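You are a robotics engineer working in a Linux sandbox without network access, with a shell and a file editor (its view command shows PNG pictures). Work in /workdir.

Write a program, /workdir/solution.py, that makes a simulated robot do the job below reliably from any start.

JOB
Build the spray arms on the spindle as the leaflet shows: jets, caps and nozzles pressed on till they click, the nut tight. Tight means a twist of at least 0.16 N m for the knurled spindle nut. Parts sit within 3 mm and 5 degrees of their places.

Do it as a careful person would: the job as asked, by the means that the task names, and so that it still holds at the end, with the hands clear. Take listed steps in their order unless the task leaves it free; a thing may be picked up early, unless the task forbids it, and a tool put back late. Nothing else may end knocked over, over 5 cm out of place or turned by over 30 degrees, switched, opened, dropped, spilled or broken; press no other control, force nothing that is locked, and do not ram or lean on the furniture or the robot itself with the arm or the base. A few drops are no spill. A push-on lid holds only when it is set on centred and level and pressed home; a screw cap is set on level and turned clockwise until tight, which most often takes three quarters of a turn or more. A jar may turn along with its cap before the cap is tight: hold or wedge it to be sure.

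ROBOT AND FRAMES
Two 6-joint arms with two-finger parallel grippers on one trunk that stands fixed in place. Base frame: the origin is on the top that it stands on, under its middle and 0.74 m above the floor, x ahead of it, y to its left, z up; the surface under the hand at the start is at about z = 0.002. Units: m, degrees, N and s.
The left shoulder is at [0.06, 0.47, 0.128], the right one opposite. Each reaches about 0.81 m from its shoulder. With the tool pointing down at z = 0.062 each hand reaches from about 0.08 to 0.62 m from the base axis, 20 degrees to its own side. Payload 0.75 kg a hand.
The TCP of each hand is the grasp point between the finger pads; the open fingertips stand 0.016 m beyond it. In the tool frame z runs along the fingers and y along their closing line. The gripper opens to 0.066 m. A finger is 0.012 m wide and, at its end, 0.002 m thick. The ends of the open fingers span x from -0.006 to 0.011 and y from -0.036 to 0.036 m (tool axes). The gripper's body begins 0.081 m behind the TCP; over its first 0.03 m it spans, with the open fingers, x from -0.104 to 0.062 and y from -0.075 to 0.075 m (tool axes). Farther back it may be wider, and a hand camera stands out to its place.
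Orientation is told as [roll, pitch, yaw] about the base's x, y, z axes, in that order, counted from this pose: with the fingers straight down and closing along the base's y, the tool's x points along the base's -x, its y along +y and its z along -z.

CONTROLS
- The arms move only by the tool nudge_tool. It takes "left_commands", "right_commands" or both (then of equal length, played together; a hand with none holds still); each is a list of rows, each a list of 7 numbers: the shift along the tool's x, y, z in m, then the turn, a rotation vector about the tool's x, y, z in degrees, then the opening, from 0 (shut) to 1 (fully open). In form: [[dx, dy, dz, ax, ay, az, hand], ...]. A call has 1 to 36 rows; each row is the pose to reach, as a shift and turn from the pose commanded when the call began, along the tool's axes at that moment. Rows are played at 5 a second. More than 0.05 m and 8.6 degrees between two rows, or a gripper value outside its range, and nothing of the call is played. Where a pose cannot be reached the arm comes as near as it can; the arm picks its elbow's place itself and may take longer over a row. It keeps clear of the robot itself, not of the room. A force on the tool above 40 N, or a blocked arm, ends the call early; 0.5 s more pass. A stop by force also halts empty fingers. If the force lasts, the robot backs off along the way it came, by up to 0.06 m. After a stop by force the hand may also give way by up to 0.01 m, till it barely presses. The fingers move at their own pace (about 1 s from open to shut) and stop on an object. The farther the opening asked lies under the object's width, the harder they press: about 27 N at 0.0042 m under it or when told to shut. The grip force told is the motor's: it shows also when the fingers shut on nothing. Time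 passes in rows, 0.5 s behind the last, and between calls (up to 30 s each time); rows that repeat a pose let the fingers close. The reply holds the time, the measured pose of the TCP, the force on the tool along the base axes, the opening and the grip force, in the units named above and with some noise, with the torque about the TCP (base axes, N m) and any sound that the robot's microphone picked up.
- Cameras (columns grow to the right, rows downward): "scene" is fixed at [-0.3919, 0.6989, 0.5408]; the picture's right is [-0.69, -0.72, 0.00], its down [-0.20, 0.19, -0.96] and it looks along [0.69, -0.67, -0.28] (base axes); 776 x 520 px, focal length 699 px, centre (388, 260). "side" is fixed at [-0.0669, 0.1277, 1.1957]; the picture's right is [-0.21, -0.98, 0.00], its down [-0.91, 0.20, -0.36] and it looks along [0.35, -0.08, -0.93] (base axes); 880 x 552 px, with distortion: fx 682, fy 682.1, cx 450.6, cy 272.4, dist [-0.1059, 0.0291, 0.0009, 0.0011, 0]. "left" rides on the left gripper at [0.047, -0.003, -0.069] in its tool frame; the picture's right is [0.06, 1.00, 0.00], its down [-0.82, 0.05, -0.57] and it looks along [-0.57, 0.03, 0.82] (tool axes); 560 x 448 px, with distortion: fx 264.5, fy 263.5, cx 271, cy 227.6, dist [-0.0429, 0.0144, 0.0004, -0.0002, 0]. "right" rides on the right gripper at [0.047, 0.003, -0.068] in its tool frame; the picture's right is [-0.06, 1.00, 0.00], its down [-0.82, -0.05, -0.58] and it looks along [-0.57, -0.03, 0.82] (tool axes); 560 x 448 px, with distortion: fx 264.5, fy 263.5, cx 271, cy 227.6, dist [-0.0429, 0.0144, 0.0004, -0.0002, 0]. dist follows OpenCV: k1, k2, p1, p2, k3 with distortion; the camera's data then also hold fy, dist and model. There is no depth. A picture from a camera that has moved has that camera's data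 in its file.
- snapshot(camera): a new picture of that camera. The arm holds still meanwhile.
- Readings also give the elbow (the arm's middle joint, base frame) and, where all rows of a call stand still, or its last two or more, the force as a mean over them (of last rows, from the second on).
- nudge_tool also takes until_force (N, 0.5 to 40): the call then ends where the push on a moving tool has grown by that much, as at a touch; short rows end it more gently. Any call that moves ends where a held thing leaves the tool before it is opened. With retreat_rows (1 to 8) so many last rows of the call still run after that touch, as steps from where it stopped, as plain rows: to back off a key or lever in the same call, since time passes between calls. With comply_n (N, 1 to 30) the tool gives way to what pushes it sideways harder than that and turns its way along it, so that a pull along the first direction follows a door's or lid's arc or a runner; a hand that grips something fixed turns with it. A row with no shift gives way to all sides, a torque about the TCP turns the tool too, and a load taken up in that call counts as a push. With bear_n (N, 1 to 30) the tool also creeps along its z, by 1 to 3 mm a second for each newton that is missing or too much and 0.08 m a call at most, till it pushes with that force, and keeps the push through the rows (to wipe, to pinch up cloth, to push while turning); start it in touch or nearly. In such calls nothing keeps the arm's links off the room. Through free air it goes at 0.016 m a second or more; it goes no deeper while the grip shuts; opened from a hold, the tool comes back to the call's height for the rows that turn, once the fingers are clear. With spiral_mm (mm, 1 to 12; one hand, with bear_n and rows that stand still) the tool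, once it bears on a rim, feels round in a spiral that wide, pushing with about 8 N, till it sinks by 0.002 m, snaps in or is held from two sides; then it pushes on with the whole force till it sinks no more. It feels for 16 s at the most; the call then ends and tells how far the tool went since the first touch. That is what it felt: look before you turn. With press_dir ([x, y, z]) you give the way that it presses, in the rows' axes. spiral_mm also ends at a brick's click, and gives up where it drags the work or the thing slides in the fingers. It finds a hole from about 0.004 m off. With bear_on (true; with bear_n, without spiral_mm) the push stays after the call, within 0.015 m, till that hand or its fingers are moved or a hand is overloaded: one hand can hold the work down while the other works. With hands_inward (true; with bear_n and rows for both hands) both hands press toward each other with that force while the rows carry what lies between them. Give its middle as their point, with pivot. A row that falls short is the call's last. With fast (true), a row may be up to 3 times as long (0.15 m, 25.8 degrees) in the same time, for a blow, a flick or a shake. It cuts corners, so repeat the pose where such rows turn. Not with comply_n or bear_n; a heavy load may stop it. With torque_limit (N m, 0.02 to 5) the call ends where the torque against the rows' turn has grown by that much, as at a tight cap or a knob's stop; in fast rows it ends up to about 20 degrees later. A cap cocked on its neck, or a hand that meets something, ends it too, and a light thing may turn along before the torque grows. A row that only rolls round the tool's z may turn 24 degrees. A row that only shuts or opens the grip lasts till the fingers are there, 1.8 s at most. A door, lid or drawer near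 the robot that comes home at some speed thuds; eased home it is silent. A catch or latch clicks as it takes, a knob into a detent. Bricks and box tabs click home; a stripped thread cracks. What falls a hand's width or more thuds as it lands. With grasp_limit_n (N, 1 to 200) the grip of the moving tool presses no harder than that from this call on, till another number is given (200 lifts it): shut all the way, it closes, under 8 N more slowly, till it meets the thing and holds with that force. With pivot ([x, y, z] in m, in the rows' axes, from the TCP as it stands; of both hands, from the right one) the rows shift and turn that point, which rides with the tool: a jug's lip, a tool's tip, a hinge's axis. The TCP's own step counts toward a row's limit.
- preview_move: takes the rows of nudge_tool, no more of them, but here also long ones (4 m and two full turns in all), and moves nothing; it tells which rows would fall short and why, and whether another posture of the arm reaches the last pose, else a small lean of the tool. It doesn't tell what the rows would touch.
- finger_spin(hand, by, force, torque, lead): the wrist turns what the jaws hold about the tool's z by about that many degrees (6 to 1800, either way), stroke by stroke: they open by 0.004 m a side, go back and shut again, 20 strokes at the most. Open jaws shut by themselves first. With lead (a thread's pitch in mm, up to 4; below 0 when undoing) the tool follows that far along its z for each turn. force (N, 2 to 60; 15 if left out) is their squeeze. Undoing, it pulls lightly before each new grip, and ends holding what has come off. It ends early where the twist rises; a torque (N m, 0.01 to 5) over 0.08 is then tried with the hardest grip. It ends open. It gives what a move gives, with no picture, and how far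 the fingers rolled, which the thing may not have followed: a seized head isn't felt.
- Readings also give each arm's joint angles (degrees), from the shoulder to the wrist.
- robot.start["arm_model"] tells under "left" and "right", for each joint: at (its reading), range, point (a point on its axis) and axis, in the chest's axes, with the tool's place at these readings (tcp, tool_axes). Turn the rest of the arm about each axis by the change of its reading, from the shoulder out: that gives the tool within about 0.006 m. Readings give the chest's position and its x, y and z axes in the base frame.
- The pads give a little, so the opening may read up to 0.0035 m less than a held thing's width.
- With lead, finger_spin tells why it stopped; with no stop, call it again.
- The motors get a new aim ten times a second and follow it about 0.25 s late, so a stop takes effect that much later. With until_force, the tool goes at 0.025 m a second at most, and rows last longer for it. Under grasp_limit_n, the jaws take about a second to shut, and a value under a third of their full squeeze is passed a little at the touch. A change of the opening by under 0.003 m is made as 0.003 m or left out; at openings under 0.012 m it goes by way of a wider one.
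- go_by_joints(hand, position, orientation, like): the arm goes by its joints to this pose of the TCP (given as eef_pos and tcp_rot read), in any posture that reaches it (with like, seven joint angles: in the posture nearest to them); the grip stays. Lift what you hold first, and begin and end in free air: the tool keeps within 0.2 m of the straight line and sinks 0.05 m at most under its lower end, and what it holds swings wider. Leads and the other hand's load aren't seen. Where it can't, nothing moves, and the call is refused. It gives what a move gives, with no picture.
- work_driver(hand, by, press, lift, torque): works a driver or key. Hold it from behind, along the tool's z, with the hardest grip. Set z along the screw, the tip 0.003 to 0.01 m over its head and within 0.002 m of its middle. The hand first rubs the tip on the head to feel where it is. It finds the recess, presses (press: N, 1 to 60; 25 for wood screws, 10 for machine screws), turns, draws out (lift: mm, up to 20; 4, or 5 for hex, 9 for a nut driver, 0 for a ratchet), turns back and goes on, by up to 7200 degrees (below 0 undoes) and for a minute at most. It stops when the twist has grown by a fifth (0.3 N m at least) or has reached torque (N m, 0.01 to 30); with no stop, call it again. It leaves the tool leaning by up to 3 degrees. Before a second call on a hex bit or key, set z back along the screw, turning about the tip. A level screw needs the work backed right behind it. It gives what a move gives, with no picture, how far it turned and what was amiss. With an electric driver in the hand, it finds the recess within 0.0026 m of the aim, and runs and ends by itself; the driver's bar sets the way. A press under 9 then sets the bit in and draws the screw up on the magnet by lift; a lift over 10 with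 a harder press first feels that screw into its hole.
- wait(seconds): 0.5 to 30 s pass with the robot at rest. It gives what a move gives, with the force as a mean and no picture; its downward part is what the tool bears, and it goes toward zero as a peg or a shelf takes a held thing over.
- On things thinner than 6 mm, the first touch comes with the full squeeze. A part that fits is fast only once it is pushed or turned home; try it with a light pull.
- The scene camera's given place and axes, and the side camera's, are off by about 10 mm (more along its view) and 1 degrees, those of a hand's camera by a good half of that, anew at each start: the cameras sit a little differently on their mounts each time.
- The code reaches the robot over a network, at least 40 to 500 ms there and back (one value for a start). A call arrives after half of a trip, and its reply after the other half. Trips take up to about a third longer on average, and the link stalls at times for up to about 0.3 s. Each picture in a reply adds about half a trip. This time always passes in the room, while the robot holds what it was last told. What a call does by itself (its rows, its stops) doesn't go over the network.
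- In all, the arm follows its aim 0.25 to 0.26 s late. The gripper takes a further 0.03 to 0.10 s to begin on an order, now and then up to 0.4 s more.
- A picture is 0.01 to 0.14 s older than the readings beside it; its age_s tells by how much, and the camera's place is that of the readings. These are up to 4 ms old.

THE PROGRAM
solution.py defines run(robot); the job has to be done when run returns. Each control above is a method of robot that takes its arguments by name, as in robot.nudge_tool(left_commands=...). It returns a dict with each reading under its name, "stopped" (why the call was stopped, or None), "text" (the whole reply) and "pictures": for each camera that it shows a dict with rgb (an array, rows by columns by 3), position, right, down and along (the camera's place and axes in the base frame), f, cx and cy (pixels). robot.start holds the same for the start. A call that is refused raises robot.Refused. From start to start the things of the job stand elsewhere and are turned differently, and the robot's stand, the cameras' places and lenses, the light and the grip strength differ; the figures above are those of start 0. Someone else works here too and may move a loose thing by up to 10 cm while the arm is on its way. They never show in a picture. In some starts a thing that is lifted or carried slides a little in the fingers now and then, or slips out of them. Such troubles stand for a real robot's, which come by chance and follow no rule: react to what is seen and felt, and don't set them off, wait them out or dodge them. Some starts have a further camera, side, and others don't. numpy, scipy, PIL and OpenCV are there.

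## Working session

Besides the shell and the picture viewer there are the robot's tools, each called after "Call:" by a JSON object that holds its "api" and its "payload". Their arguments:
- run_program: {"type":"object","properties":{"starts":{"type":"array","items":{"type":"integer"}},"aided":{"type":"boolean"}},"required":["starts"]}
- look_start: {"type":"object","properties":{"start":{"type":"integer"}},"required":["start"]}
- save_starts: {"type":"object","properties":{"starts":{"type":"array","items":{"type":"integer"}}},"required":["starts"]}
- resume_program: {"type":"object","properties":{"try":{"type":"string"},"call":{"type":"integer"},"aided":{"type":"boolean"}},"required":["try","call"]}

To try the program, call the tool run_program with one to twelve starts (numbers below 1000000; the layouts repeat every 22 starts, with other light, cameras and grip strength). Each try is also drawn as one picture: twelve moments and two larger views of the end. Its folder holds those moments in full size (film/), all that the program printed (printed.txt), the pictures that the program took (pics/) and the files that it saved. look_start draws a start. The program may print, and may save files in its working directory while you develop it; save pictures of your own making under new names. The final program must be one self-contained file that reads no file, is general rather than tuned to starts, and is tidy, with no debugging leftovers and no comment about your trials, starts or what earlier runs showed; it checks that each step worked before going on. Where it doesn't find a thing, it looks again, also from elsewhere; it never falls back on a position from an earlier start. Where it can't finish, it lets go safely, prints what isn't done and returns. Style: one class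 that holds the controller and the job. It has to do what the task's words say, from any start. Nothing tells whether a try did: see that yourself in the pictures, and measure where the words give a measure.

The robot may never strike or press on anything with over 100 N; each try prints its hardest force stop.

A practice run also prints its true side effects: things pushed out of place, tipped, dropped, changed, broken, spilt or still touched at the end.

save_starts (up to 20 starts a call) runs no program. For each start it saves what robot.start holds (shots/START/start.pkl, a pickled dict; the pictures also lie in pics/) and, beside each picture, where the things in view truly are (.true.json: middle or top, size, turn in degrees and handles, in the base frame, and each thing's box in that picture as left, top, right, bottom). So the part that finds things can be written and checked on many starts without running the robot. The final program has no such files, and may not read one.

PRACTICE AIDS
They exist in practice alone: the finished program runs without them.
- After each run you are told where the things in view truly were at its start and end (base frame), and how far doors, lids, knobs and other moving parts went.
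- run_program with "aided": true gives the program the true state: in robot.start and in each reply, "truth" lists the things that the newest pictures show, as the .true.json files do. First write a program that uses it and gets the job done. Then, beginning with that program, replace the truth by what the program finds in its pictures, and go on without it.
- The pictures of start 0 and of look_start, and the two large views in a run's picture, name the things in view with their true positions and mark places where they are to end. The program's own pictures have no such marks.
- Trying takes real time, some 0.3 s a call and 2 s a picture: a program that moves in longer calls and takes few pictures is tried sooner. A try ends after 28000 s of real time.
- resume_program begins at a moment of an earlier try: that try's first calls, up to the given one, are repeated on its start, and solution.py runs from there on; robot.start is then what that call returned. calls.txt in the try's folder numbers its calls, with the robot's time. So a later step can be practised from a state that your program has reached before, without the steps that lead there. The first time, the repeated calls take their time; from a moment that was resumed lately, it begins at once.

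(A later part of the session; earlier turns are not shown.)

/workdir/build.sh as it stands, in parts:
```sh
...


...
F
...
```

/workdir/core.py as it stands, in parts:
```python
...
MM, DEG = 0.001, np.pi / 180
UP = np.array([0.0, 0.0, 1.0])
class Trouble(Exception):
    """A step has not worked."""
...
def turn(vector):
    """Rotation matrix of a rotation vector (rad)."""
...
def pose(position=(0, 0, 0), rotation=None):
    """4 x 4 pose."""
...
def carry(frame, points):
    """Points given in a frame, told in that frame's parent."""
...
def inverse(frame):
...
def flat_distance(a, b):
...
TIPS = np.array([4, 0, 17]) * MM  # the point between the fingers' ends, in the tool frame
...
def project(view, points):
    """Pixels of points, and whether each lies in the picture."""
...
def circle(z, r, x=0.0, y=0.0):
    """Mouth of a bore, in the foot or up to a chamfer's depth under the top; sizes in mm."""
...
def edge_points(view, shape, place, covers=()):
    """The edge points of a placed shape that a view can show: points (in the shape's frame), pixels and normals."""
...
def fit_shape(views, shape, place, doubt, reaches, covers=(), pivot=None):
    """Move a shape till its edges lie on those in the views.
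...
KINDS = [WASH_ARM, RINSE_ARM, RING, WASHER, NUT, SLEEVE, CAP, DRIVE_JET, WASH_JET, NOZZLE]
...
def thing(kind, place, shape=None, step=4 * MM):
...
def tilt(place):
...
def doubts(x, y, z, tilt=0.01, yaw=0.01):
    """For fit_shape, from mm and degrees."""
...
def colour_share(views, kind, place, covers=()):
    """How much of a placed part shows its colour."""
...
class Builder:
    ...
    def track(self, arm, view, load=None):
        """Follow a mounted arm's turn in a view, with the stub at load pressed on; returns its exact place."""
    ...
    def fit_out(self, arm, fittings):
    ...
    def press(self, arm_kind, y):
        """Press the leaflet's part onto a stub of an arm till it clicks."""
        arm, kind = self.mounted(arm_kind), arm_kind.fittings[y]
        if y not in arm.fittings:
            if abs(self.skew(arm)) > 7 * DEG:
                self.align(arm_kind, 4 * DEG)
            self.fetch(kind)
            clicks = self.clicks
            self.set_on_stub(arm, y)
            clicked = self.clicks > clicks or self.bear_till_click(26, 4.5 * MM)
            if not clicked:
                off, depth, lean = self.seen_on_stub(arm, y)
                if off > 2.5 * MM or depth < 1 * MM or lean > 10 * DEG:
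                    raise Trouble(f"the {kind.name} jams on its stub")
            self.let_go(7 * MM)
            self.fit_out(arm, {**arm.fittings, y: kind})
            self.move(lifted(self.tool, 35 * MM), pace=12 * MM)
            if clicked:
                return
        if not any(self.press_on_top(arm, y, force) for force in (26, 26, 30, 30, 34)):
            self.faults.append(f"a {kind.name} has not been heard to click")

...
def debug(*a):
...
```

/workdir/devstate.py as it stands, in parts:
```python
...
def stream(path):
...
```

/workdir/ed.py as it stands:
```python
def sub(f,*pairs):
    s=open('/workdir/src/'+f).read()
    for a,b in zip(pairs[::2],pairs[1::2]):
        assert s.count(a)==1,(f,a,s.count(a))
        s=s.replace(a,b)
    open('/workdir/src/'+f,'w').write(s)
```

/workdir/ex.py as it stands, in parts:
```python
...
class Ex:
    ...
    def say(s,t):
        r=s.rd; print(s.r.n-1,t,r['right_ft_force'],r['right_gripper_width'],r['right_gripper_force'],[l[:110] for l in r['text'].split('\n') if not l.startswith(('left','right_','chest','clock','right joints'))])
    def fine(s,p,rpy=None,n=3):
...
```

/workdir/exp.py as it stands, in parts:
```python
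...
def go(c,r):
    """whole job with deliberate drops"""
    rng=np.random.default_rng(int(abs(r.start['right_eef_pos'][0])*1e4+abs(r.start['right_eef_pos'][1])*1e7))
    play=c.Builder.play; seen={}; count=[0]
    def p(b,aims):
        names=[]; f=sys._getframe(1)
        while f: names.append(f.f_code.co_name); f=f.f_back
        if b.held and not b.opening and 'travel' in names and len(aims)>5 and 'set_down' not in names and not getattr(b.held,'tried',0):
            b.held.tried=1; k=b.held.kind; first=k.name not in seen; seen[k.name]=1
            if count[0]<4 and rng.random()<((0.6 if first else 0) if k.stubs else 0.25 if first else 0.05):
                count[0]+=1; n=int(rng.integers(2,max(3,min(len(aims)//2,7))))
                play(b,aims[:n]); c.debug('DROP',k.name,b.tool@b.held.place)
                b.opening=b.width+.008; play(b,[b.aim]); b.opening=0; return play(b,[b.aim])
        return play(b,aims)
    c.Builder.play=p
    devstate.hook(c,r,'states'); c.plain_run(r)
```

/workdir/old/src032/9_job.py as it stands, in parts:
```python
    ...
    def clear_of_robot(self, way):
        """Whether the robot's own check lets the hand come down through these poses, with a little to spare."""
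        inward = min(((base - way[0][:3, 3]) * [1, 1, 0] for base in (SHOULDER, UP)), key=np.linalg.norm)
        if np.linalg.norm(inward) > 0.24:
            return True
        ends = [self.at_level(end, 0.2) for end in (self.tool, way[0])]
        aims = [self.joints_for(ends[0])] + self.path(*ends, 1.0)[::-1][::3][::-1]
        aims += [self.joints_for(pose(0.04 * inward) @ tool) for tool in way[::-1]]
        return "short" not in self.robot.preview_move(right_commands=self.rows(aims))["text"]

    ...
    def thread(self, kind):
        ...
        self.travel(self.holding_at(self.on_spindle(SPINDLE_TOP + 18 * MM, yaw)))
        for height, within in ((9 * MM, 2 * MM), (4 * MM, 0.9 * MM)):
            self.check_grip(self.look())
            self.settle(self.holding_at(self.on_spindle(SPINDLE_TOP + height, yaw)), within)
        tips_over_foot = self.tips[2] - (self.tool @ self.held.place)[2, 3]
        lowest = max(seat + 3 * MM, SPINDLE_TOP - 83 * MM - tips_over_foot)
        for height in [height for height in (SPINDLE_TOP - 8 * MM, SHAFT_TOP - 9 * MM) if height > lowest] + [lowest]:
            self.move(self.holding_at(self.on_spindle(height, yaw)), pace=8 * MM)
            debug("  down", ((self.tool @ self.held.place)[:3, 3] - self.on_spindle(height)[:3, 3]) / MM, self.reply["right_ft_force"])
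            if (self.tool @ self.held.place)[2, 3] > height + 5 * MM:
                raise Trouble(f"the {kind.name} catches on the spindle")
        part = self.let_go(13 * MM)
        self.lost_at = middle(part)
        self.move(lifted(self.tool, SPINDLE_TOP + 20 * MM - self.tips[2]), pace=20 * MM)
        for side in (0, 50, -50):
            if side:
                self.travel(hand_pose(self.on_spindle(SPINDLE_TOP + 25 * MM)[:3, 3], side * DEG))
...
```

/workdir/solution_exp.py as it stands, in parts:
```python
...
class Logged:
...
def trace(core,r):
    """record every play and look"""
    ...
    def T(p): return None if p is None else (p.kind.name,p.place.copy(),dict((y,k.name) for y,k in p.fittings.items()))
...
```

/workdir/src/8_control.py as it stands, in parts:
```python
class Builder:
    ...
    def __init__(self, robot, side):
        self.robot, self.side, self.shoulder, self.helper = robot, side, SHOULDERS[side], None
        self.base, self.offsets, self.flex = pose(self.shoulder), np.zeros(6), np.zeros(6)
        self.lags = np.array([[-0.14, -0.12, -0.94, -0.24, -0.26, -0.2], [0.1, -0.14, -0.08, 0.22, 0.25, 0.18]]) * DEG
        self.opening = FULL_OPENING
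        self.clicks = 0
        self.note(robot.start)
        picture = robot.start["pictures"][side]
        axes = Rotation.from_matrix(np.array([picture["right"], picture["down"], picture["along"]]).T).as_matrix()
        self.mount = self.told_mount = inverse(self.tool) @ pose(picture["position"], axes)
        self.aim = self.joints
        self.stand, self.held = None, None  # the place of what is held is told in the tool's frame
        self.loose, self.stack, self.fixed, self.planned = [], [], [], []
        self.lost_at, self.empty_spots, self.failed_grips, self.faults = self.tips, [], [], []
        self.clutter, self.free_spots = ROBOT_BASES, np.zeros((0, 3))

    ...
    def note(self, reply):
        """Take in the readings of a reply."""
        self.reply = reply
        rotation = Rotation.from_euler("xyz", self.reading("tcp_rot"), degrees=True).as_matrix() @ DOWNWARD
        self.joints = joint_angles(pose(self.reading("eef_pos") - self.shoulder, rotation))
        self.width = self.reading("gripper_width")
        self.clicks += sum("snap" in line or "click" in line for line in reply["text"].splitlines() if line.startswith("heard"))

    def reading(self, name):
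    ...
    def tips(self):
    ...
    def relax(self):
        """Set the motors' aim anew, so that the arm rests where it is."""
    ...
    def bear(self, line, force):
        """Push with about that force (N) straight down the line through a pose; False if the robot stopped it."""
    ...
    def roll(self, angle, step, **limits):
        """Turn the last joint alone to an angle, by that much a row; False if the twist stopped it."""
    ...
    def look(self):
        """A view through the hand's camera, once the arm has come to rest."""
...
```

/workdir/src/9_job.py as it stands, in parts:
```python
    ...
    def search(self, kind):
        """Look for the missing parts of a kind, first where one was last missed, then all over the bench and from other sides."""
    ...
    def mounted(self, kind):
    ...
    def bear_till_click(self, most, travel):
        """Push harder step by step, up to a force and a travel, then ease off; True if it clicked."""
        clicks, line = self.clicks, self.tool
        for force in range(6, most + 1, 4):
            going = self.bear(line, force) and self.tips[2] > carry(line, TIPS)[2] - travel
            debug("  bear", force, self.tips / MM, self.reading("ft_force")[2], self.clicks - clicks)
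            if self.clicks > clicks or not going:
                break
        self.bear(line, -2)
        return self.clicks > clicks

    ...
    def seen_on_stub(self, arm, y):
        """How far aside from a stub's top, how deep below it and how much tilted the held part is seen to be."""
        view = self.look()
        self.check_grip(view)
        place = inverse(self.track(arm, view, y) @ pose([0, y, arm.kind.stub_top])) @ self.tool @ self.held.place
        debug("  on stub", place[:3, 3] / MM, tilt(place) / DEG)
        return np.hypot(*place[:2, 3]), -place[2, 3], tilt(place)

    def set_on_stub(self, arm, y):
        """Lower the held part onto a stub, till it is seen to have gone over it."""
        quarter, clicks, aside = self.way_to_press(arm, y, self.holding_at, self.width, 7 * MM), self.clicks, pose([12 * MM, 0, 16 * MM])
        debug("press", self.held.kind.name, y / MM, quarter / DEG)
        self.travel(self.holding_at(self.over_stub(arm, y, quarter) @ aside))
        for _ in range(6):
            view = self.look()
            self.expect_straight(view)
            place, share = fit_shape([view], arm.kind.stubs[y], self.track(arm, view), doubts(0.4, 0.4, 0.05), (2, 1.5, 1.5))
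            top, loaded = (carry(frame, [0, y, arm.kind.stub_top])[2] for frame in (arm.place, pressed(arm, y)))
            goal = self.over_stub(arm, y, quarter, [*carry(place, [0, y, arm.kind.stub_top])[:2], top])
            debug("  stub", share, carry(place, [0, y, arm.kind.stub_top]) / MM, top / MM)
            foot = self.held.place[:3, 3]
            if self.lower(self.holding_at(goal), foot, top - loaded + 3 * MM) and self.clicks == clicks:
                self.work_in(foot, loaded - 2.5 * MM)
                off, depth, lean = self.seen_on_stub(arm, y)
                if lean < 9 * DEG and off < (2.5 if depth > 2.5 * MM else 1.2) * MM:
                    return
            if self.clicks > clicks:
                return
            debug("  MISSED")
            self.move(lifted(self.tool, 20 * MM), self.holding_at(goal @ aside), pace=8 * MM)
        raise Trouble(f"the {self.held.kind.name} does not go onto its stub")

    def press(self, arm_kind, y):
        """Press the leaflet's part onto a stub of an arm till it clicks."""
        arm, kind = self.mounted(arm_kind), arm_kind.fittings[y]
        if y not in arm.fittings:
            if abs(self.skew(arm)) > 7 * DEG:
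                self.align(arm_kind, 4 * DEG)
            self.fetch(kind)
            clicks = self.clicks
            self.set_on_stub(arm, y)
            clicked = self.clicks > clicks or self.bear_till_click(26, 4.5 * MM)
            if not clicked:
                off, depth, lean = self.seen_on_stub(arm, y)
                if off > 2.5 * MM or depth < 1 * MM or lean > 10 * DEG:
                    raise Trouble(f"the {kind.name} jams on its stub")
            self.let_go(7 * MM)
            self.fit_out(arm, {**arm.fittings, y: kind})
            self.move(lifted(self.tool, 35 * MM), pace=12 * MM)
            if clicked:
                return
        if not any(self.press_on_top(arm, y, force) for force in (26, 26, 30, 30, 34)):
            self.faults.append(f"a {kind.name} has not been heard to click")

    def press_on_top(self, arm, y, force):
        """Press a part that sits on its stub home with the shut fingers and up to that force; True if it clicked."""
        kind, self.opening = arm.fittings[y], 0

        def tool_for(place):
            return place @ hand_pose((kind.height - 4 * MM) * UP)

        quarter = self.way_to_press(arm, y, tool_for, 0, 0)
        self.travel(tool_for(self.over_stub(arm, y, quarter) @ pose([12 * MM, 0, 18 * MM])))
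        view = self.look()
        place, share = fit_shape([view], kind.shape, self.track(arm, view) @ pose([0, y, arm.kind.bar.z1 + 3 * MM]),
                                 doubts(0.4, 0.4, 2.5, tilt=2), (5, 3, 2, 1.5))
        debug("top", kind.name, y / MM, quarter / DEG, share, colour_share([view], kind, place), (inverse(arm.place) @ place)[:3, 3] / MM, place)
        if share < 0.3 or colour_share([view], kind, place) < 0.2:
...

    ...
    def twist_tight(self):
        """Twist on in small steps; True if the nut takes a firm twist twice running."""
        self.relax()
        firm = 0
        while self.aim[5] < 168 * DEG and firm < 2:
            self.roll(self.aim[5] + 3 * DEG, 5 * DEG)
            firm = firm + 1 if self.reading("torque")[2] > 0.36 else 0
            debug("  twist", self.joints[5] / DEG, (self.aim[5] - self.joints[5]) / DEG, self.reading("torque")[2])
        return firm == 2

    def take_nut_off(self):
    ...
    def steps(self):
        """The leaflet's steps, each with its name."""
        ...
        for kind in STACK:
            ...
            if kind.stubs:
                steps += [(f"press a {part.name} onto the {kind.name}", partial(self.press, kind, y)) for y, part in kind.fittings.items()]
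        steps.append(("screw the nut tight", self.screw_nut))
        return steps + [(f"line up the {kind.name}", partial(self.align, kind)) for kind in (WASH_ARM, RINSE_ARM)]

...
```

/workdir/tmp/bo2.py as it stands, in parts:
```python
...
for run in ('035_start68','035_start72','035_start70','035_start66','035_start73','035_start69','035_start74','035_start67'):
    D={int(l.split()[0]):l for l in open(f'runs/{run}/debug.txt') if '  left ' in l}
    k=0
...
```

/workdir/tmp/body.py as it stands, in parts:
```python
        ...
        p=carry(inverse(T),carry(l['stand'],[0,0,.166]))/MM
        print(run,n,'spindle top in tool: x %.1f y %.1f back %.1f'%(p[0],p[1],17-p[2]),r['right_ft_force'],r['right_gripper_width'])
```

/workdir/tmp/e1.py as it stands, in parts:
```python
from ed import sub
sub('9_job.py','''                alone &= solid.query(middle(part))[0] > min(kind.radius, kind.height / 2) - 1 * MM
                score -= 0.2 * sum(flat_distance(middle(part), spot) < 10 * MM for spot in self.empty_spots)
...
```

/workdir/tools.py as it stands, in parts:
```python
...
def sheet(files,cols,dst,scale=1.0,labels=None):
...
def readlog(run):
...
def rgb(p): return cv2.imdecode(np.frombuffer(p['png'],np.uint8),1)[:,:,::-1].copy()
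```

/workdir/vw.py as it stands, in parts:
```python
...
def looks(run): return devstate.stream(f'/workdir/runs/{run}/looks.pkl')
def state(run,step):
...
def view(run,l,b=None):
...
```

View /workdir/tmp/o.png

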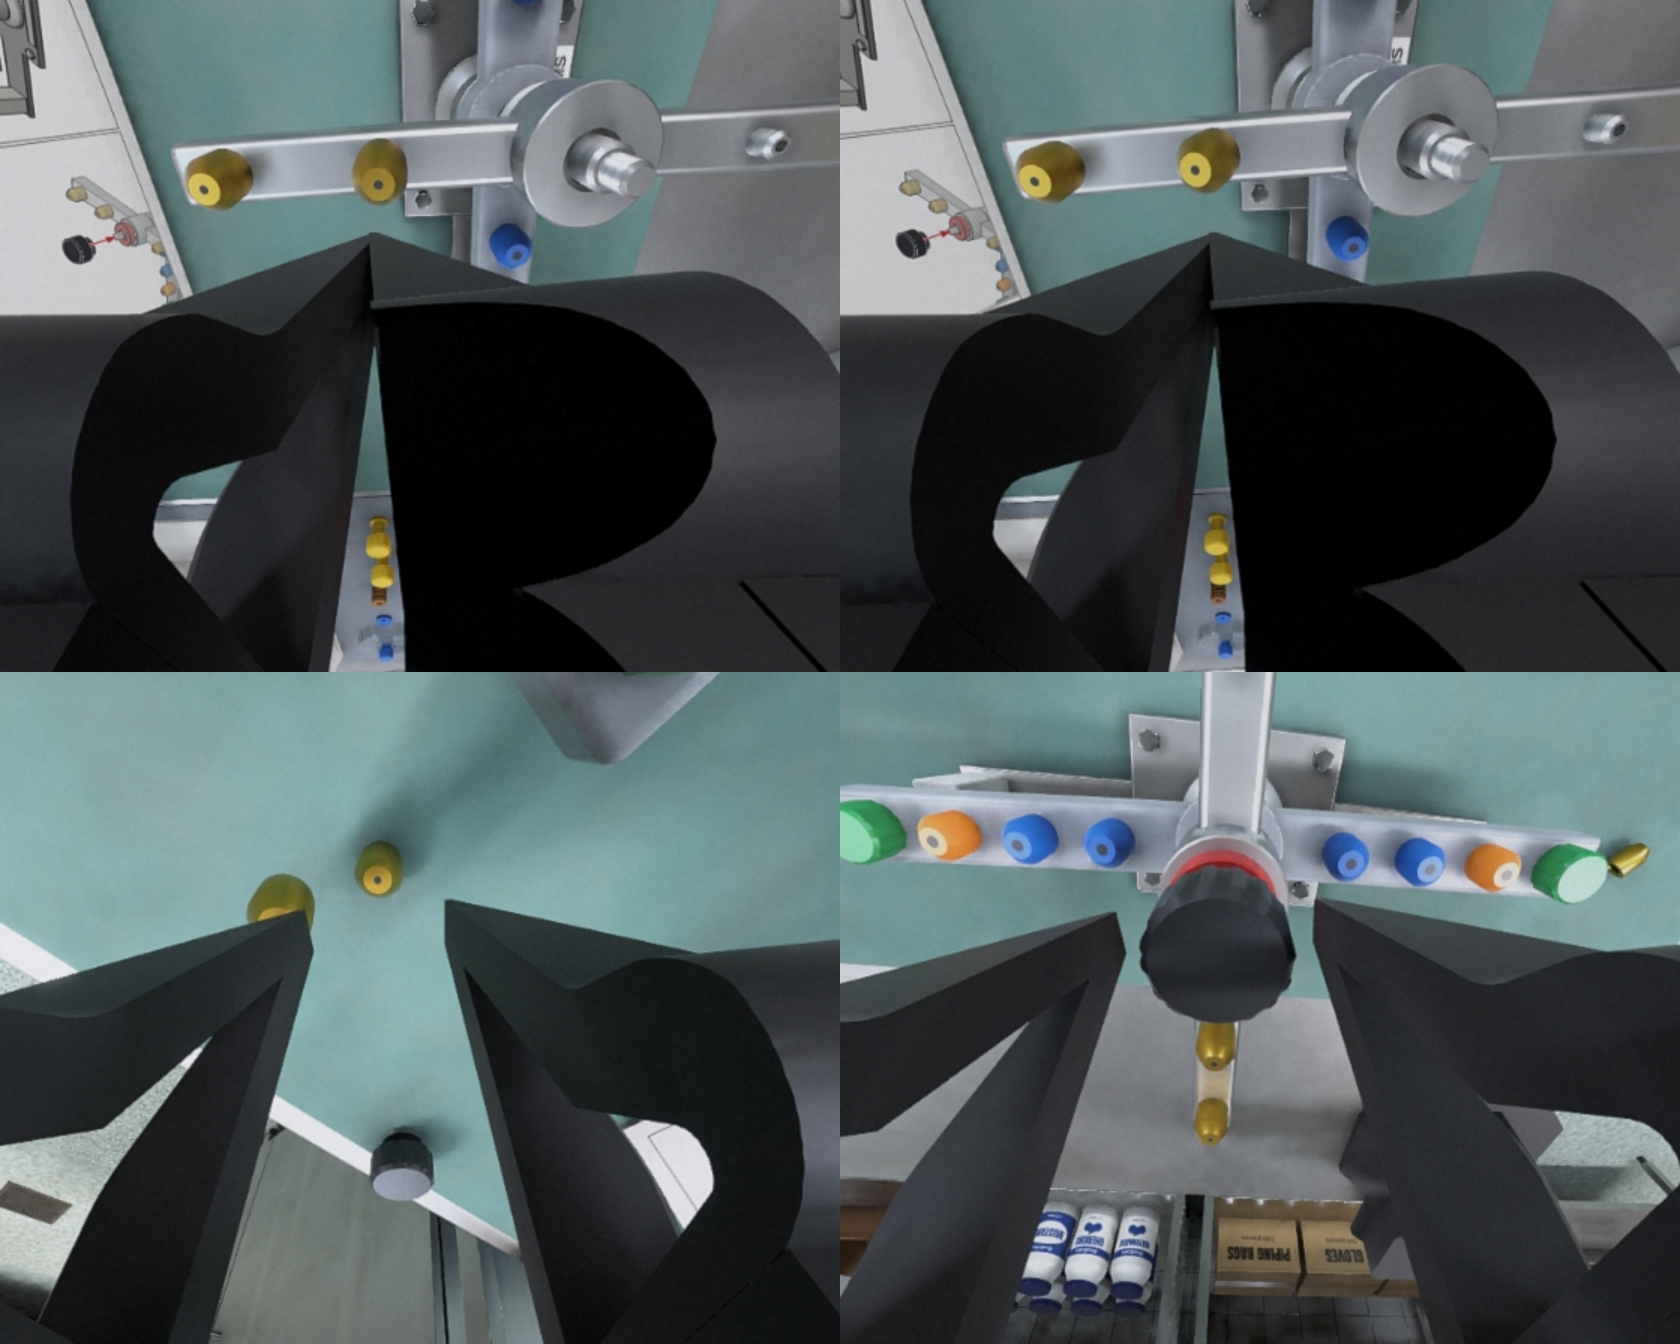

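```bash
cd /workdir && cat > tmp/ck.py <<'F'
from vw import *
import io
ims=[]
def cocked(view,kind,stub):
    starts=[stub@pose(rotation=turn(np.array([x,y,0])*DEG)) for x,y in((0,0),(11,0),(-11,0),(0,11),(0,-11))]
    return max((fit_shape([view],kind.shape,s,doubts(0.6,0.6,2.5,tilt=4),(5,3,2,1.5)) for s in starts),key=lambda r:r[1]-0.2*tilt(r[0]))
for run in sorted(d.split('/')[-1] for d in glob.glob('runs/03[46]_*')):
    D={int(l.split()[0]):l for l in open(f'runs/{run}/debug.txt') if ' top ' in l}
    if not D: continue
    b=state(run,1); K={k.name:k for k in KINDS}
    for l in looks(run):
        if l['fn']=='press_on_top':
            v=view(run,l); b.stack=[]
            for name,place,fit in l['stack']:
                t=thing(K[name],place); b.stack.append(t)
                if fit: b.fit_out(t,{y:K[n] for y,n in fit.items()})
            y=l['y']; arm=next(t for t in b.stack if t.kind.stubs and y in t.kind.stubs); kind=arm.fittings[y]
            c.LOG=io.StringIO(); ap=b.track(arm,v); c.LOG=sys.stdout
            stub=ap@pose([0,y,arm.kind.bar.z1+3*MM])
            p0,s0=fit_shape([v],kind.shape,stub,doubts(0.4,0.4,2.5,tilt=2),(5,3,2,1.5)); p1,s1=cocked(v,kind,stub)
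            top=lambda p: carry(inverse(ap@pose([0,y,0]))@p,kind.height*UP)/MM
            debug(run[-2:],l['n'],kind.name[-4:],y/MM,'old',s0,top(p0),tilt(p0)/DEG,'new',s1,top(p1),tilt(p1)/DEG)
            if s0<.65 or tilt(p1)>7*DEG:
                p=project(v,carry(p1,8*MM*UP)[None])[0][0].astype(int)
                im=cv2.copyMakeBorder(v.rgb[:,:,::-1],60,60,60,60,0)[p[1]+25:p[1]+95,p[0]+25:p[0]+95]
                im=cv2.resize(im,None,fx=3,fy=3,interpolation=cv2.INTER_CUBIC)
                for q in edge_points(v,kind.shape,p1)[1]: cv2.circle(im,tuple(np.int32((q-p+35.5)*3)),1,(255,0,255),-1)
                cv2.putText(im,f"{run[-2:]} {l['n']} {s1:.2f}",(3,15),0,.5,(0,0,255)); ims.append(im)
sheet(ims,7,'tmp/o.png')
F
python tmp/ck.py
```

```text
 44 410  jet -80.00 old 0.93 [-0.08 0.23 37.79] 0.17 new 0.92 [-0.09 0.23 37.82] 0.15
 44 794 zzle -55.00 old 0.88 [0.19 -0.46 36.93] 2.50 new 0.89 [0.24 -0.48 36.77] 2.79
 44 863 zzle 55.00 old 0.93 [-0.71 0.20 35.42] 1.82 new 0.96 [-0.84 0.23 35.82] 2.09
 46 653 zzle -100.00 old 0.88 [0.68 -0.59 34.91] 3.50 new 0.89 [0.87 -0.61 34.34] 4.12
 46 721 zzle 100.00 old 0.92 [-0.34 0.01 35.58] 0.70 new 0.92 [-0.42 0.03 35.82] 0.87
 46 813 zzle 55.00 old 0.89 [-0.88 0.15 36.20] 2.19 new 0.89 [-1.04 0.17 36.62] 2.59
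 50 368  jet -80.00 old 0.90 [0.28 -0.08 37.80] 0.14 new 0.90 [0.34 -0.10 37.96] 0.14
 50 645 zzle -100.00 old 0.82 [0.30 -0.34 34.72] 3.05 new 0.93 [0.38 -0.38 34.56] 4.83
 50 743 zzle 100.00 old 0.85 [-0.23 0.12 36.40] 0.42 new 0.86 [-0.29 0.14 36.53] 0.57
 50 869 zzle 55.00 old 0.55 [-0.12 0.26 33.94] 0.96 new 0.91 [2.24 0.12 35.70] 7.83
 53 629 zzle -100.00 old 0.53 [0.49 -0.19 35.60] 1.47 new 0.88 [2.44 -0.62 34.35] 8.34
 53 653 zzle -100.00 old 0.42 [-0.17 -0.00 34.20] 1.13 new 0.95 [0.11 -2.04 33.91] 8.31
 53 741 zzle 100.00 old 0.97 [-0.56 0.05 38.23] 1.06 new 0.99 [-0.61 0.07 38.42] 1.21
 53 836 zzle 55.00 old 0.91 [-0.24 0.30 37.53] 0.76 new 0.91 [-0.28 0.32 37.71] 0.78
 53 858 zzle 55.00 old 0.45 [0.33 -0.79 34.25] 2.72 new 0.93 [-0.19 2.37 36.30] 7.88
 58 530  jet 48.00 old 0.94 [-0.30 -0.02 37.49] 0.29 new 0.94 [-0.32 -0.02 37.56] 0.30
 58 754 zzle 100.00 old 0.89 [0.06 -0.00 37.03] 0.14 new 0.89 [0.07 -0.00 36.99] 0.11
 58 807 zzle -55.00 old 0.82 [0.33 -0.56 36.89] 2.41 new 0.86 [0.37 -0.58 36.74] 2.61
 58 829 zzle -55.00 old 0.82 [-0.03 -1.12 35.18] 4.32 new 0.84 [-0.01 -1.18 35.08] 4.72
 58 884 zzle 55.00 old 0.90 [-0.42 0.09 35.47] 0.80 new 0.92 [-0.52 0.11 35.78] 1.13
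 60 524  cap -146.00 old 0.76 [-0.04 -0.04 35.30] 0.19 new 0.77 [-0.09 -0.03 35.22] 0.52
 60 947 zzle -100.00 old 0.84 [-0.69 0.11 35.40] 1.43 new 0.86 [-0.81 0.09 35.88] 2.04
 60 1004 zzle 100.00 old 0.97 [-1.41 0.04 38.19] 5.01 new 1.00 [-1.51 0.06 38.36] 5.54
 60 1087 zzle -55.00 old 0.91 [0.56 -0.25 36.76] 2.65 new 0.91 [0.66 -0.27 36.39] 3.21
 60 1147 zzle 55.00 old 0.94 [-1.01 0.09 36.74] 2.93 new 0.95 [-1.12 0.14 37.09] 3.31
 62 660 zzle -100.00 old 0.61 [0.08 -0.02 35.17] 1.41 new 0.88 [0.05 -0.04 35.26] 6.69
 62 793 zzle -55.00 old 0.53 [0.12 -0.26 36.82] 2.00 new 0.90 [1.97 -0.58 36.25] 8.10
 62 816 zzle -55.00 old 0.87 [-0.21 -1.25 36.65] 5.88 new 0.87 [-0.19 -1.34 36.54] 6.61
 62 889 zzle 55.00 old 0.88 [-0.15 -0.12 35.32] 1.41 new 0.88 [-0.16 -0.13 35.36] 1.59
 63 803 zzle 100.00 old 0.95 [-0.51 0.19 36.85] 1.20 new 0.96 [-0.59 0.22 37.13] 1.47
 64 733 zzle -100.00 old 0.94 [0.46 -0.47 35.64] 2.99 new 0.95 [0.60 -0.51 35.26] 3.57
 64 793 zzle 100.00 old 0.78 [-0.70 -0.08 35.46] 1.84 new 0.88 [-1.16 0.02 36.75] 3.29
 64 872 zzle -55.00 old 0.87 [0.11 -0.20 35.37] 1.88 new 0.91 [0.48 -0.23 34.37] 2.98
 64 926 zzle 55.00 old 0.86 [-0.18 -0.03 34.70] 0.64 new 0.85 [-0.36 -0.00 35.24] 0.95
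 76 763 zzle -100.00 old 0.80 [-0.79 -0.00 35.60] 1.59 new 0.87 [-0.93 -0.04 36.12] 2.27
 76 783 zzle -100.00 old 0.35 [-0.14 -0.28 35.33] 1.36 new 0.95 [0.47 -2.54 33.70] 9.40
 76 912 zzle -55.00 old 0.89 [0.10 -0.32 37.41] 1.75 new 0.88 [0.27 -0.32 36.82] 2.24
 76 969 zzle 55.00 old 0.85 [0.14 0.30 37.33] 0.96 new 0.86 [0.16 0.31 37.28] 1.10
 78 376  jet -112.00 old 1.00 [0.13 -0.13 37.93] 0.25 new 1.00 [0.14 -0.13 37.95] 0.30
 78 807 zzle 100.00 old 0.81 [-0.65 -0.07 36.94] 0.80 new 0.91 [-0.74 -0.03 37.42] 1.87
 78 862 zzle -55.00 old 0.86 [0.83 -0.39 37.89] 3.99 new 0.86 [1.16 -0.46 36.65] 5.47
 78 881 zzle -55.00 old 0.42 [-0.13 0.48 33.31] 0.87 new 0.90 [0.07 -3.88 35.99] 15.40
 78 980 zzle 55.00 old 0.93 [-0.51 0.47 37.26] 0.96 new 0.95 [-0.60 0.52 37.66] 1.22
 79 696 zzle -100.00 old 0.79 [-0.05 0.07 33.26] 1.69 new 0.90 [0.38 -0.01 32.42] 5.27
 79 860 zzle 55.00 old 0.91 [0.89 0.13 37.18] 2.97 new 0.95 [1.48 -0.05 35.79] 4.86
 81 505  jet 80.00 old 0.92 [0.02 -0.37 37.60] 0.18 new 0.92 [0.02 -0.36 37.60] 0.13
 81 721 zzle -100.00 old 0.87 [-0.15 -0.23 34.54] 2.19 new 0.86 [-0.22 -0.26 34.73] 2.46
 81 797 zzle 100.00 old 0.92 [0.80 -0.23 37.01] 2.52 new 0.89 [0.96 -0.27 36.66] 2.99
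 81 888 zzle 55.00 old 0.89 [0.25 0.39 36.67] 1.25 new 0.91 [0.56 0.32 35.98] 2.21
 82 827 zzle -100.00 old 0.94 [0.67 -0.19 34.48] 3.30 new 0.94 [0.85 -0.21 34.02] 4.11
 84 688 zzle -100.00 old 0.93 [-0.09 -0.04 35.26] 1.61 new 0.93 [-0.09 -0.06 35.29] 1.80
 84 755 zzle 100.00 old 0.98 [-0.46 0.02 35.41] 0.73 new 0.98 [-0.52 0.03 35.61] 0.92
 84 842 zzle 55.00 old 0.92 [-0.52 0.23 36.19] 0.30 new 0.93 [-0.57 0.25 36.38] 0.37
 86 931 zzle 55.00 old 0.88 [-0.64 0.16 35.41] 1.64 new 0.86 [-0.76 0.19 35.73] 2.16
```

```bash
cd /workdir && python - <<'F'
import glob,re,numpy as np,devstate
dr=[]
for d in sorted(glob.glob('runs/03[46]_*')):
    lines=open(d+'/debug.txt').read().splitlines(); T={t['n']+1:t for t in devstate.stream(d+'/trace.pkl')}
    mode=None;p0=None;m=0
    for l in lines:
        w=l.split()
        if w[1] in('press','top'): mode=w[1]
        if w[1]=='bear' and mode=='press':
            if w[2]=='6':
                n=max(k for k in T if k<int(w[0])); p0=T[n]['tips']*1000; dr.append(0)
            p=np.array(re.search(r'\[(.*)\]',l).group(1).split(),float)-p0; dr[-1]=max(dr[-1],np.hypot(*p[:2]))
print(len(dr),np.round(np.sort(dr)[-15:],1),np.median(dr))
F
python - <<'F'
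from ed import sub
sub('8_control.py',
'''        self.clicks += sum("snap" in line or "click" in line for line in reply["text"].splitlines() if line.startswith("heard"))
''','''        heard = " ".join(line for line in reply["text"].splitlines() if line.startswith("heard"))
        self.clicks += heard.count("snap") + heard.count("click") - heard.count("pop")
''',
"        self.clicks = 0\n","        self.clicks = 0  # parts heard to snap on, less those heard to pop off\n")
sub('9_job.py',
'''        """Push harder step by step, up to a force and a travel, then ease off; True if it clicked."""
        clicks, line = self.clicks, self.tool
        for force in range(6, most + 1, 4):
            going = self.bear(line, force) and self.tips[2] > carry(line, TIPS)[2] - travel
''','''        """Push harder step by step, up to a force and a travel or till the fingers slide aside, then ease off; True if it clicked."""
        clicks, line, start = self.clicks, self.tool, self.tips
        for force in range(6, most + 1, 4):
            going = self.bear(line, force) and self.tips[2] > start[2] - travel and flat_distance(self.tips, start) < 3.8 * MM
''',
'''            clicked = self.clicks > clicks or self.bear_till_click(26, 4.5 * MM)
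            if not clicked:
''','''            if self.clicks <= clicks and not self.bear_till_click(26, 4.5 * MM):
''',
"            if clicked:\n                return\n","            if self.clicks > clicks:\n                return\n",
'''        view = self.look()
        place, share = fit_shape([view], kind.shape, self.track(arm, view) @ pose([0, y, arm.kind.bar.z1 + 3 * MM]),
                                 doubts(0.4, 0.4, 2.5, tilt=2), (5, 3, 2, 1.5))
        debug("top", kind.name, y / MM, quarter / DEG, share, colour_share([view], kind, place), (inverse(arm.place) @ place)[:3, 3] / MM, place)
        if share < 0.3 or colour_share([view], kind, place) < 0.2:
            self.fit_out(arm, {other: part for other, part in arm.fittings.items() if other != y})
            self.lost_at = place[:3, 3]
            raise Trouble(f"the {kind.name} has come off its stub")
        clicks, top = self.clicks, carry(place, kind.height * UP)
''','''        place, clicks = self.find_fitting(arm, y), self.clicks
        top = [*carry(place, kind.height / 2 * UP)[:2], carry(place, kind.height * UP)[2]]
''',
'''    def press_on_top(self, arm, y, force):
''','''    def find_fitting(self, arm, y):
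        """The place of the part that has been left on a stub, where it may sit high and cocked."""
        kind, view = arm.fittings[y], self.look()
        foot = self.track(arm, view) @ pose([0, y, arm.kind.bar.z1 + 3 * MM])
        starts = [foot @ pose(rotation=turn(11 * DEG * axis)) for axis in np.array([[0, 0, 0], [1, 0, 0], [-1, 0, 0], [0, 1, 0], [0, -1, 0]])]
        place, share = max((fit_shape([view], kind.shape, start, doubts(0.5, 0.5, 2.5, tilt=3), (5, 3, 2, 1.5)) for start in starts),
                           key=lambda result: result[1] - 0.2 * tilt(result[0]))
        debug("top", kind.name, y / MM, 0, share, colour_share([view], kind, place), (inverse(arm.place) @ place)[:3, 3] / MM, place)
        if share < 0.3 or colour_share([view], kind, place) < 0.2:
            self.fit_out(arm, {other: part for other, part in arm.fittings.items() if other != y})
            self.lost_at = place[:3, 3]
            raise Trouble(f"the {kind.name} has come off its stub")
        return place

    def press_on_top(self, arm, y, force):
''',
'''        """Twist on in small steps; True if the nut takes a firm twist twice running."""
        self.relax()
        firm = 0
        while self.aim[5] < 168 * DEG and firm < 2:
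            self.roll(self.aim[5] + 3 * DEG, 5 * DEG)
            firm = firm + 1 if self.reading("torque")[2] > 0.36 else 0
            debug("  twist", self.joints[5] / DEG, (self.aim[5] - self.joints[5]) / DEG, self.reading("torque")[2])
        return firm == 2
''','''        """Twist on in small steps; True if the nut gets hard to turn, or takes a firm twist while the fingers slip round it."""
        self.relax()
        firm = 0
        while self.aim[5] < 168 * DEG:
            self.roll(self.aim[5] + 3 * DEG, 5 * DEG)
            twist = self.reading("torque")[2]
            firm = firm + 1 if twist > 0.26 else 0
            debug("  twist", self.joints[5] / DEG, (self.aim[5] - self.joints[5]) / DEG, twist)
            if twist > 0.44 or firm == 10:
                return True
        return False
''')
F
grep -n "clicks" src/9_job.py
```

```text
281 [1.1 1.1 1.2 1.2 1.2 1.3 1.3 1.3 1.4 1.4 1.5 1.7 1.7 1.8 2.1] 0.47052504708538895
519:        clicks, line, start = self.clicks, self.tool, self.tips
522:            debug("  bear", force, self.tips / MM, self.reading("ft_force")[2], self.clicks - clicks)
523:            if self.clicks > clicks or not going:
526:        return self.clicks > clicks
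552:        quarter, clicks, aside = self.way_to_press(arm, y, self.holding_at, self.width, 7 * MM), self.clicks, pose([12 * MM, 0, 16 * MM])
563:            if self.lower(self.holding_at(goal), foot, top - loaded + 3 * MM) and self.clicks == clicks:
568:            if self.clicks > clicks:
575:        """Press the leaflet's part onto a stub of an arm till it clicks."""
581:            clicks = self.clicks
583:            if self.clicks <= clicks and not self.bear_till_click(26, 4.5 * MM):
590:            if self.clicks > clicks:
618:        place, clicks = self.find_fitting(arm, y), self.clicks
620:        if self.lower(self.over_stub(arm, y, quarter, top) @ hand_pose(0 * UP), TIPS, abs(y) * arm.kind.sag) and self.clicks == clicks:
623:        return self.clicks > clicks
```

```bash
cd /workdir && python - <<'F'
from ed import sub
sub('9_job.py',
'''        if not any(self.press_on_top(arm, y, force) for force in (26, 26, 30, 30, 34)):
            self.faults.append(f"a {kind.name} has not been heard to click")
''','''        for force in (26, 26, 30, 30, 34):
            if self.press_on_top(arm, y, force):
                return

    def check_fittings(self, kind):
        """While a click is owed, go over an arm's stubs again, the bare ones first."""
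        arm, wanted = self.mounted(kind), sum(len(item.kind.stubs or ()) for item in self.stack) - len(self.faults)
        for y in sorted(kind.stubs, key=lambda y: y in arm.fittings):
            if y not in arm.fittings:
                self.press(kind, y)
            elif self.clicks < wanted:
                self.press_on_top(arm, y, 30)
        self.faults += [f"press a part on the {kind.name} till it clicks"] * (wanted - self.clicks)
''',
'''for y, part in kind.fittings.items()]
''','''for y, part in kind.fittings.items()]
                steps.append((f"check the parts on the {kind.name}", partial(self.check_fittings, kind)))
''')
import tools
for run,ns in(('036_start86',(691,694,695,728,731,732,765,768)),('036_start81',(186,189,190,224,227))):
    L=tools.readlog(run)
    for i in ns:
        n,name,kw,r=L[i]
        print(run,n,name,len(kw.get('right_commands',[])),{k[6:]:r[k] for k in ('right_eef_pos','right_gripper_width','right_gripper_force','right_ft_force') if k in r},[l for l in r.get('text','').splitlines() if l.startswith(('heard','stopped'))])
F
sh build.sh
```

```text
036_start86 691 nudge_tool 1 {'eef_pos': [0.4889, -0.3746, 0.0221], 'gripper_width': 0.0338, 'gripper_force': 33.1, 'ft_force': [3.8, 0.5, 7.0]} []
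036_start86 694 nudge_tool 3 {'eef_pos': [0.4903, -0.3742, 0.0574], 'gripper_width': 0.0, 'gripper_force': 23.4, 'ft_force': [-1.8, -1.2, -1.0]} ['stopped in row 3 (right hand): the held thing left the tool; the commanded pose is now the measured one']
036_start86 695 go_by_joints 0 {'eef_pos': [0.4893, -0.3745, 0.0573], 'gripper_width': 0.0, 'gripper_force': 24.3, 'ft_force': [-4.8, -0.5, -2.9]} []
036_start86 728 nudge_tool 1 {'eef_pos': [0.488, -0.3823, 0.0231], 'gripper_width': 0.0338, 'gripper_force': 33.1, 'ft_force': [0.4, 0.8, 4.1]} []
036_start86 731 nudge_tool 3 {'eef_pos': [0.4879, -0.3828, 0.0594], 'gripper_width': 0.0, 'gripper_force': 25.3, 'ft_force': [-2.7, 0.0, -1.0]} ['stopped in row 3 (right hand): the held thing left the tool; the commanded pose is now the measured one']
036_start86 732 go_by_joints 0 {'eef_pos': [0.4872, -0.383, 0.0595], 'gripper_width': 0.0, 'gripper_force': 24.5, 'ft_force': [-4.4, -1.2, -2.4]} []
036_start86 765 nudge_tool 1 {'eef_pos': [0.4883, -0.3727, 0.0212], 'gripper_width': 0.0338, 'gripper_force': 33.1, 'ft_force': [4.9, 0.8, 6.3]} []
036_start86 768 nudge_tool 3 {'eef_pos': [0.4872, -0.3732, 0.0533], 'gripper_width': 0.0338, 'gripper_force': 32.8, 'ft_force': [1.7, -0.7, -9.0]} []
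036_start81 186 nudge_tool 1 {'eef_pos': [0.4867, -0.0346, 0.0258], 'gripper_width': 0.0413, 'gripper_force': 27.7, 'ft_force': [5.5, 3.9, 6.6]} []
036_start81 189 nudge_tool 3 {'eef_pos': [0.4866, -0.0356, 0.0626], 'gripper_width': 0.0, 'gripper_force': 21.5, 'ft_force': [5.0, 3.8, 1.1]} ['stopped in row 3 (right hand): the held thing left the tool; the commanded pose is now the measured one']
036_start81 190 go_by_joints 0 {'eef_pos': [0.4859, -0.036, 0.0624], 'gripper_width': 0.0, 'gripper_force': 22.0, 'ft_force': [-9.0, -7.3, -3.6]} []
036_start81 224 nudge_tool 1 {'eef_pos': [0.4858, -0.0359, 0.0272], 'gripper_width': 0.0413, 'gripper_force': 27.6, 'ft_force': [-5.0, -4.4, 3.8]} []
036_start81 227 nudge_tool 3 {'eef_pos': [0.4861, -0.0375, 0.0599], 'gripper_width': 0.0413, 'gripper_force': 28.2, 'ft_force': [2.1, -0.3, -8.5]} []
```

```bash
cd /workdir; ls; wc -l src/*.py solution.py; cat build.sh
```

```text
__pycache__
ba.py
build.sh
cal0.py
core.py
dev.py
devlog.py
devsol.py
devstate.py
dimfit.py
ed.py
ex.py
exp.py
fric.py
kin.py
lk.py
models.py
off.py
old
pics
plot_st.py
rp.py
runs
shots
solution.py
solution_exp.py
src
stair.py
start0
t1.py
t2.py
t3.py
t4.py
tmp
tools.py
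vw.py
    68 src/1_head.py
    59 src/2_arm.py
   246 src/3_vision.py
    51 src/4_calib.py
   237 src/5_find.py
    74 src/6_plan.py
    38 src/7_survey.py
   235 src/8_control.py
   802 src/9_job.py
  1880 solution.py
  3690 total
cd /workdir; cat src/[1-9]_*.py > core.py
cat >> core.py <<'F'


def debug(*a):
    import sys
    def f(x):
        if isinstance(x, np.ndarray) and x.shape == (4, 4): return '(%.1f %.1f %.1f yaw %.1f tilt %.1f)' % (*(x[:3, 3] / MM), heading(x) / DEG, tilt(x) / DEG)
        if isinstance(x, (np.ndarray, list)): return '[' + ' '.join('%.2f' % v for v in x) + ']'
        return '%.2f' % x if isinstance(x, (float, np.floating)) else str(x)
    LOG.write(' '.join([str(getattr(ROBOT, 'n', ''))] + [f(x) for x in a]) + '\n'); LOG.flush()
import sys
LOG, ROBOT = sys.stdout, None
F
python - <<'F'
import re
s=open('core.py').read()+open('devlog.py').read()+re.sub(r'def load\(.*?(?=def hook)','',open('devstate.py').read(),flags=re.S).split('def stream')[0]+'''
plain_run = run
def run(robot):
    global LOG, ROBOT
    ROBOT = r = Logged(robot); LOG = open('debug.txt', 'w'); me = SimpleNamespace(**globals()); trace(me, r)
    #RESUME
    hook(me, r, 'states'); plain_run(r)
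'''
open('solution.py','w').write(s)
open('solution_exp.py','w').write(s.replace('#RESUME',"sys.path.insert(0, '/workdir'); import exp; return exp.go(me, r)"))
F
```

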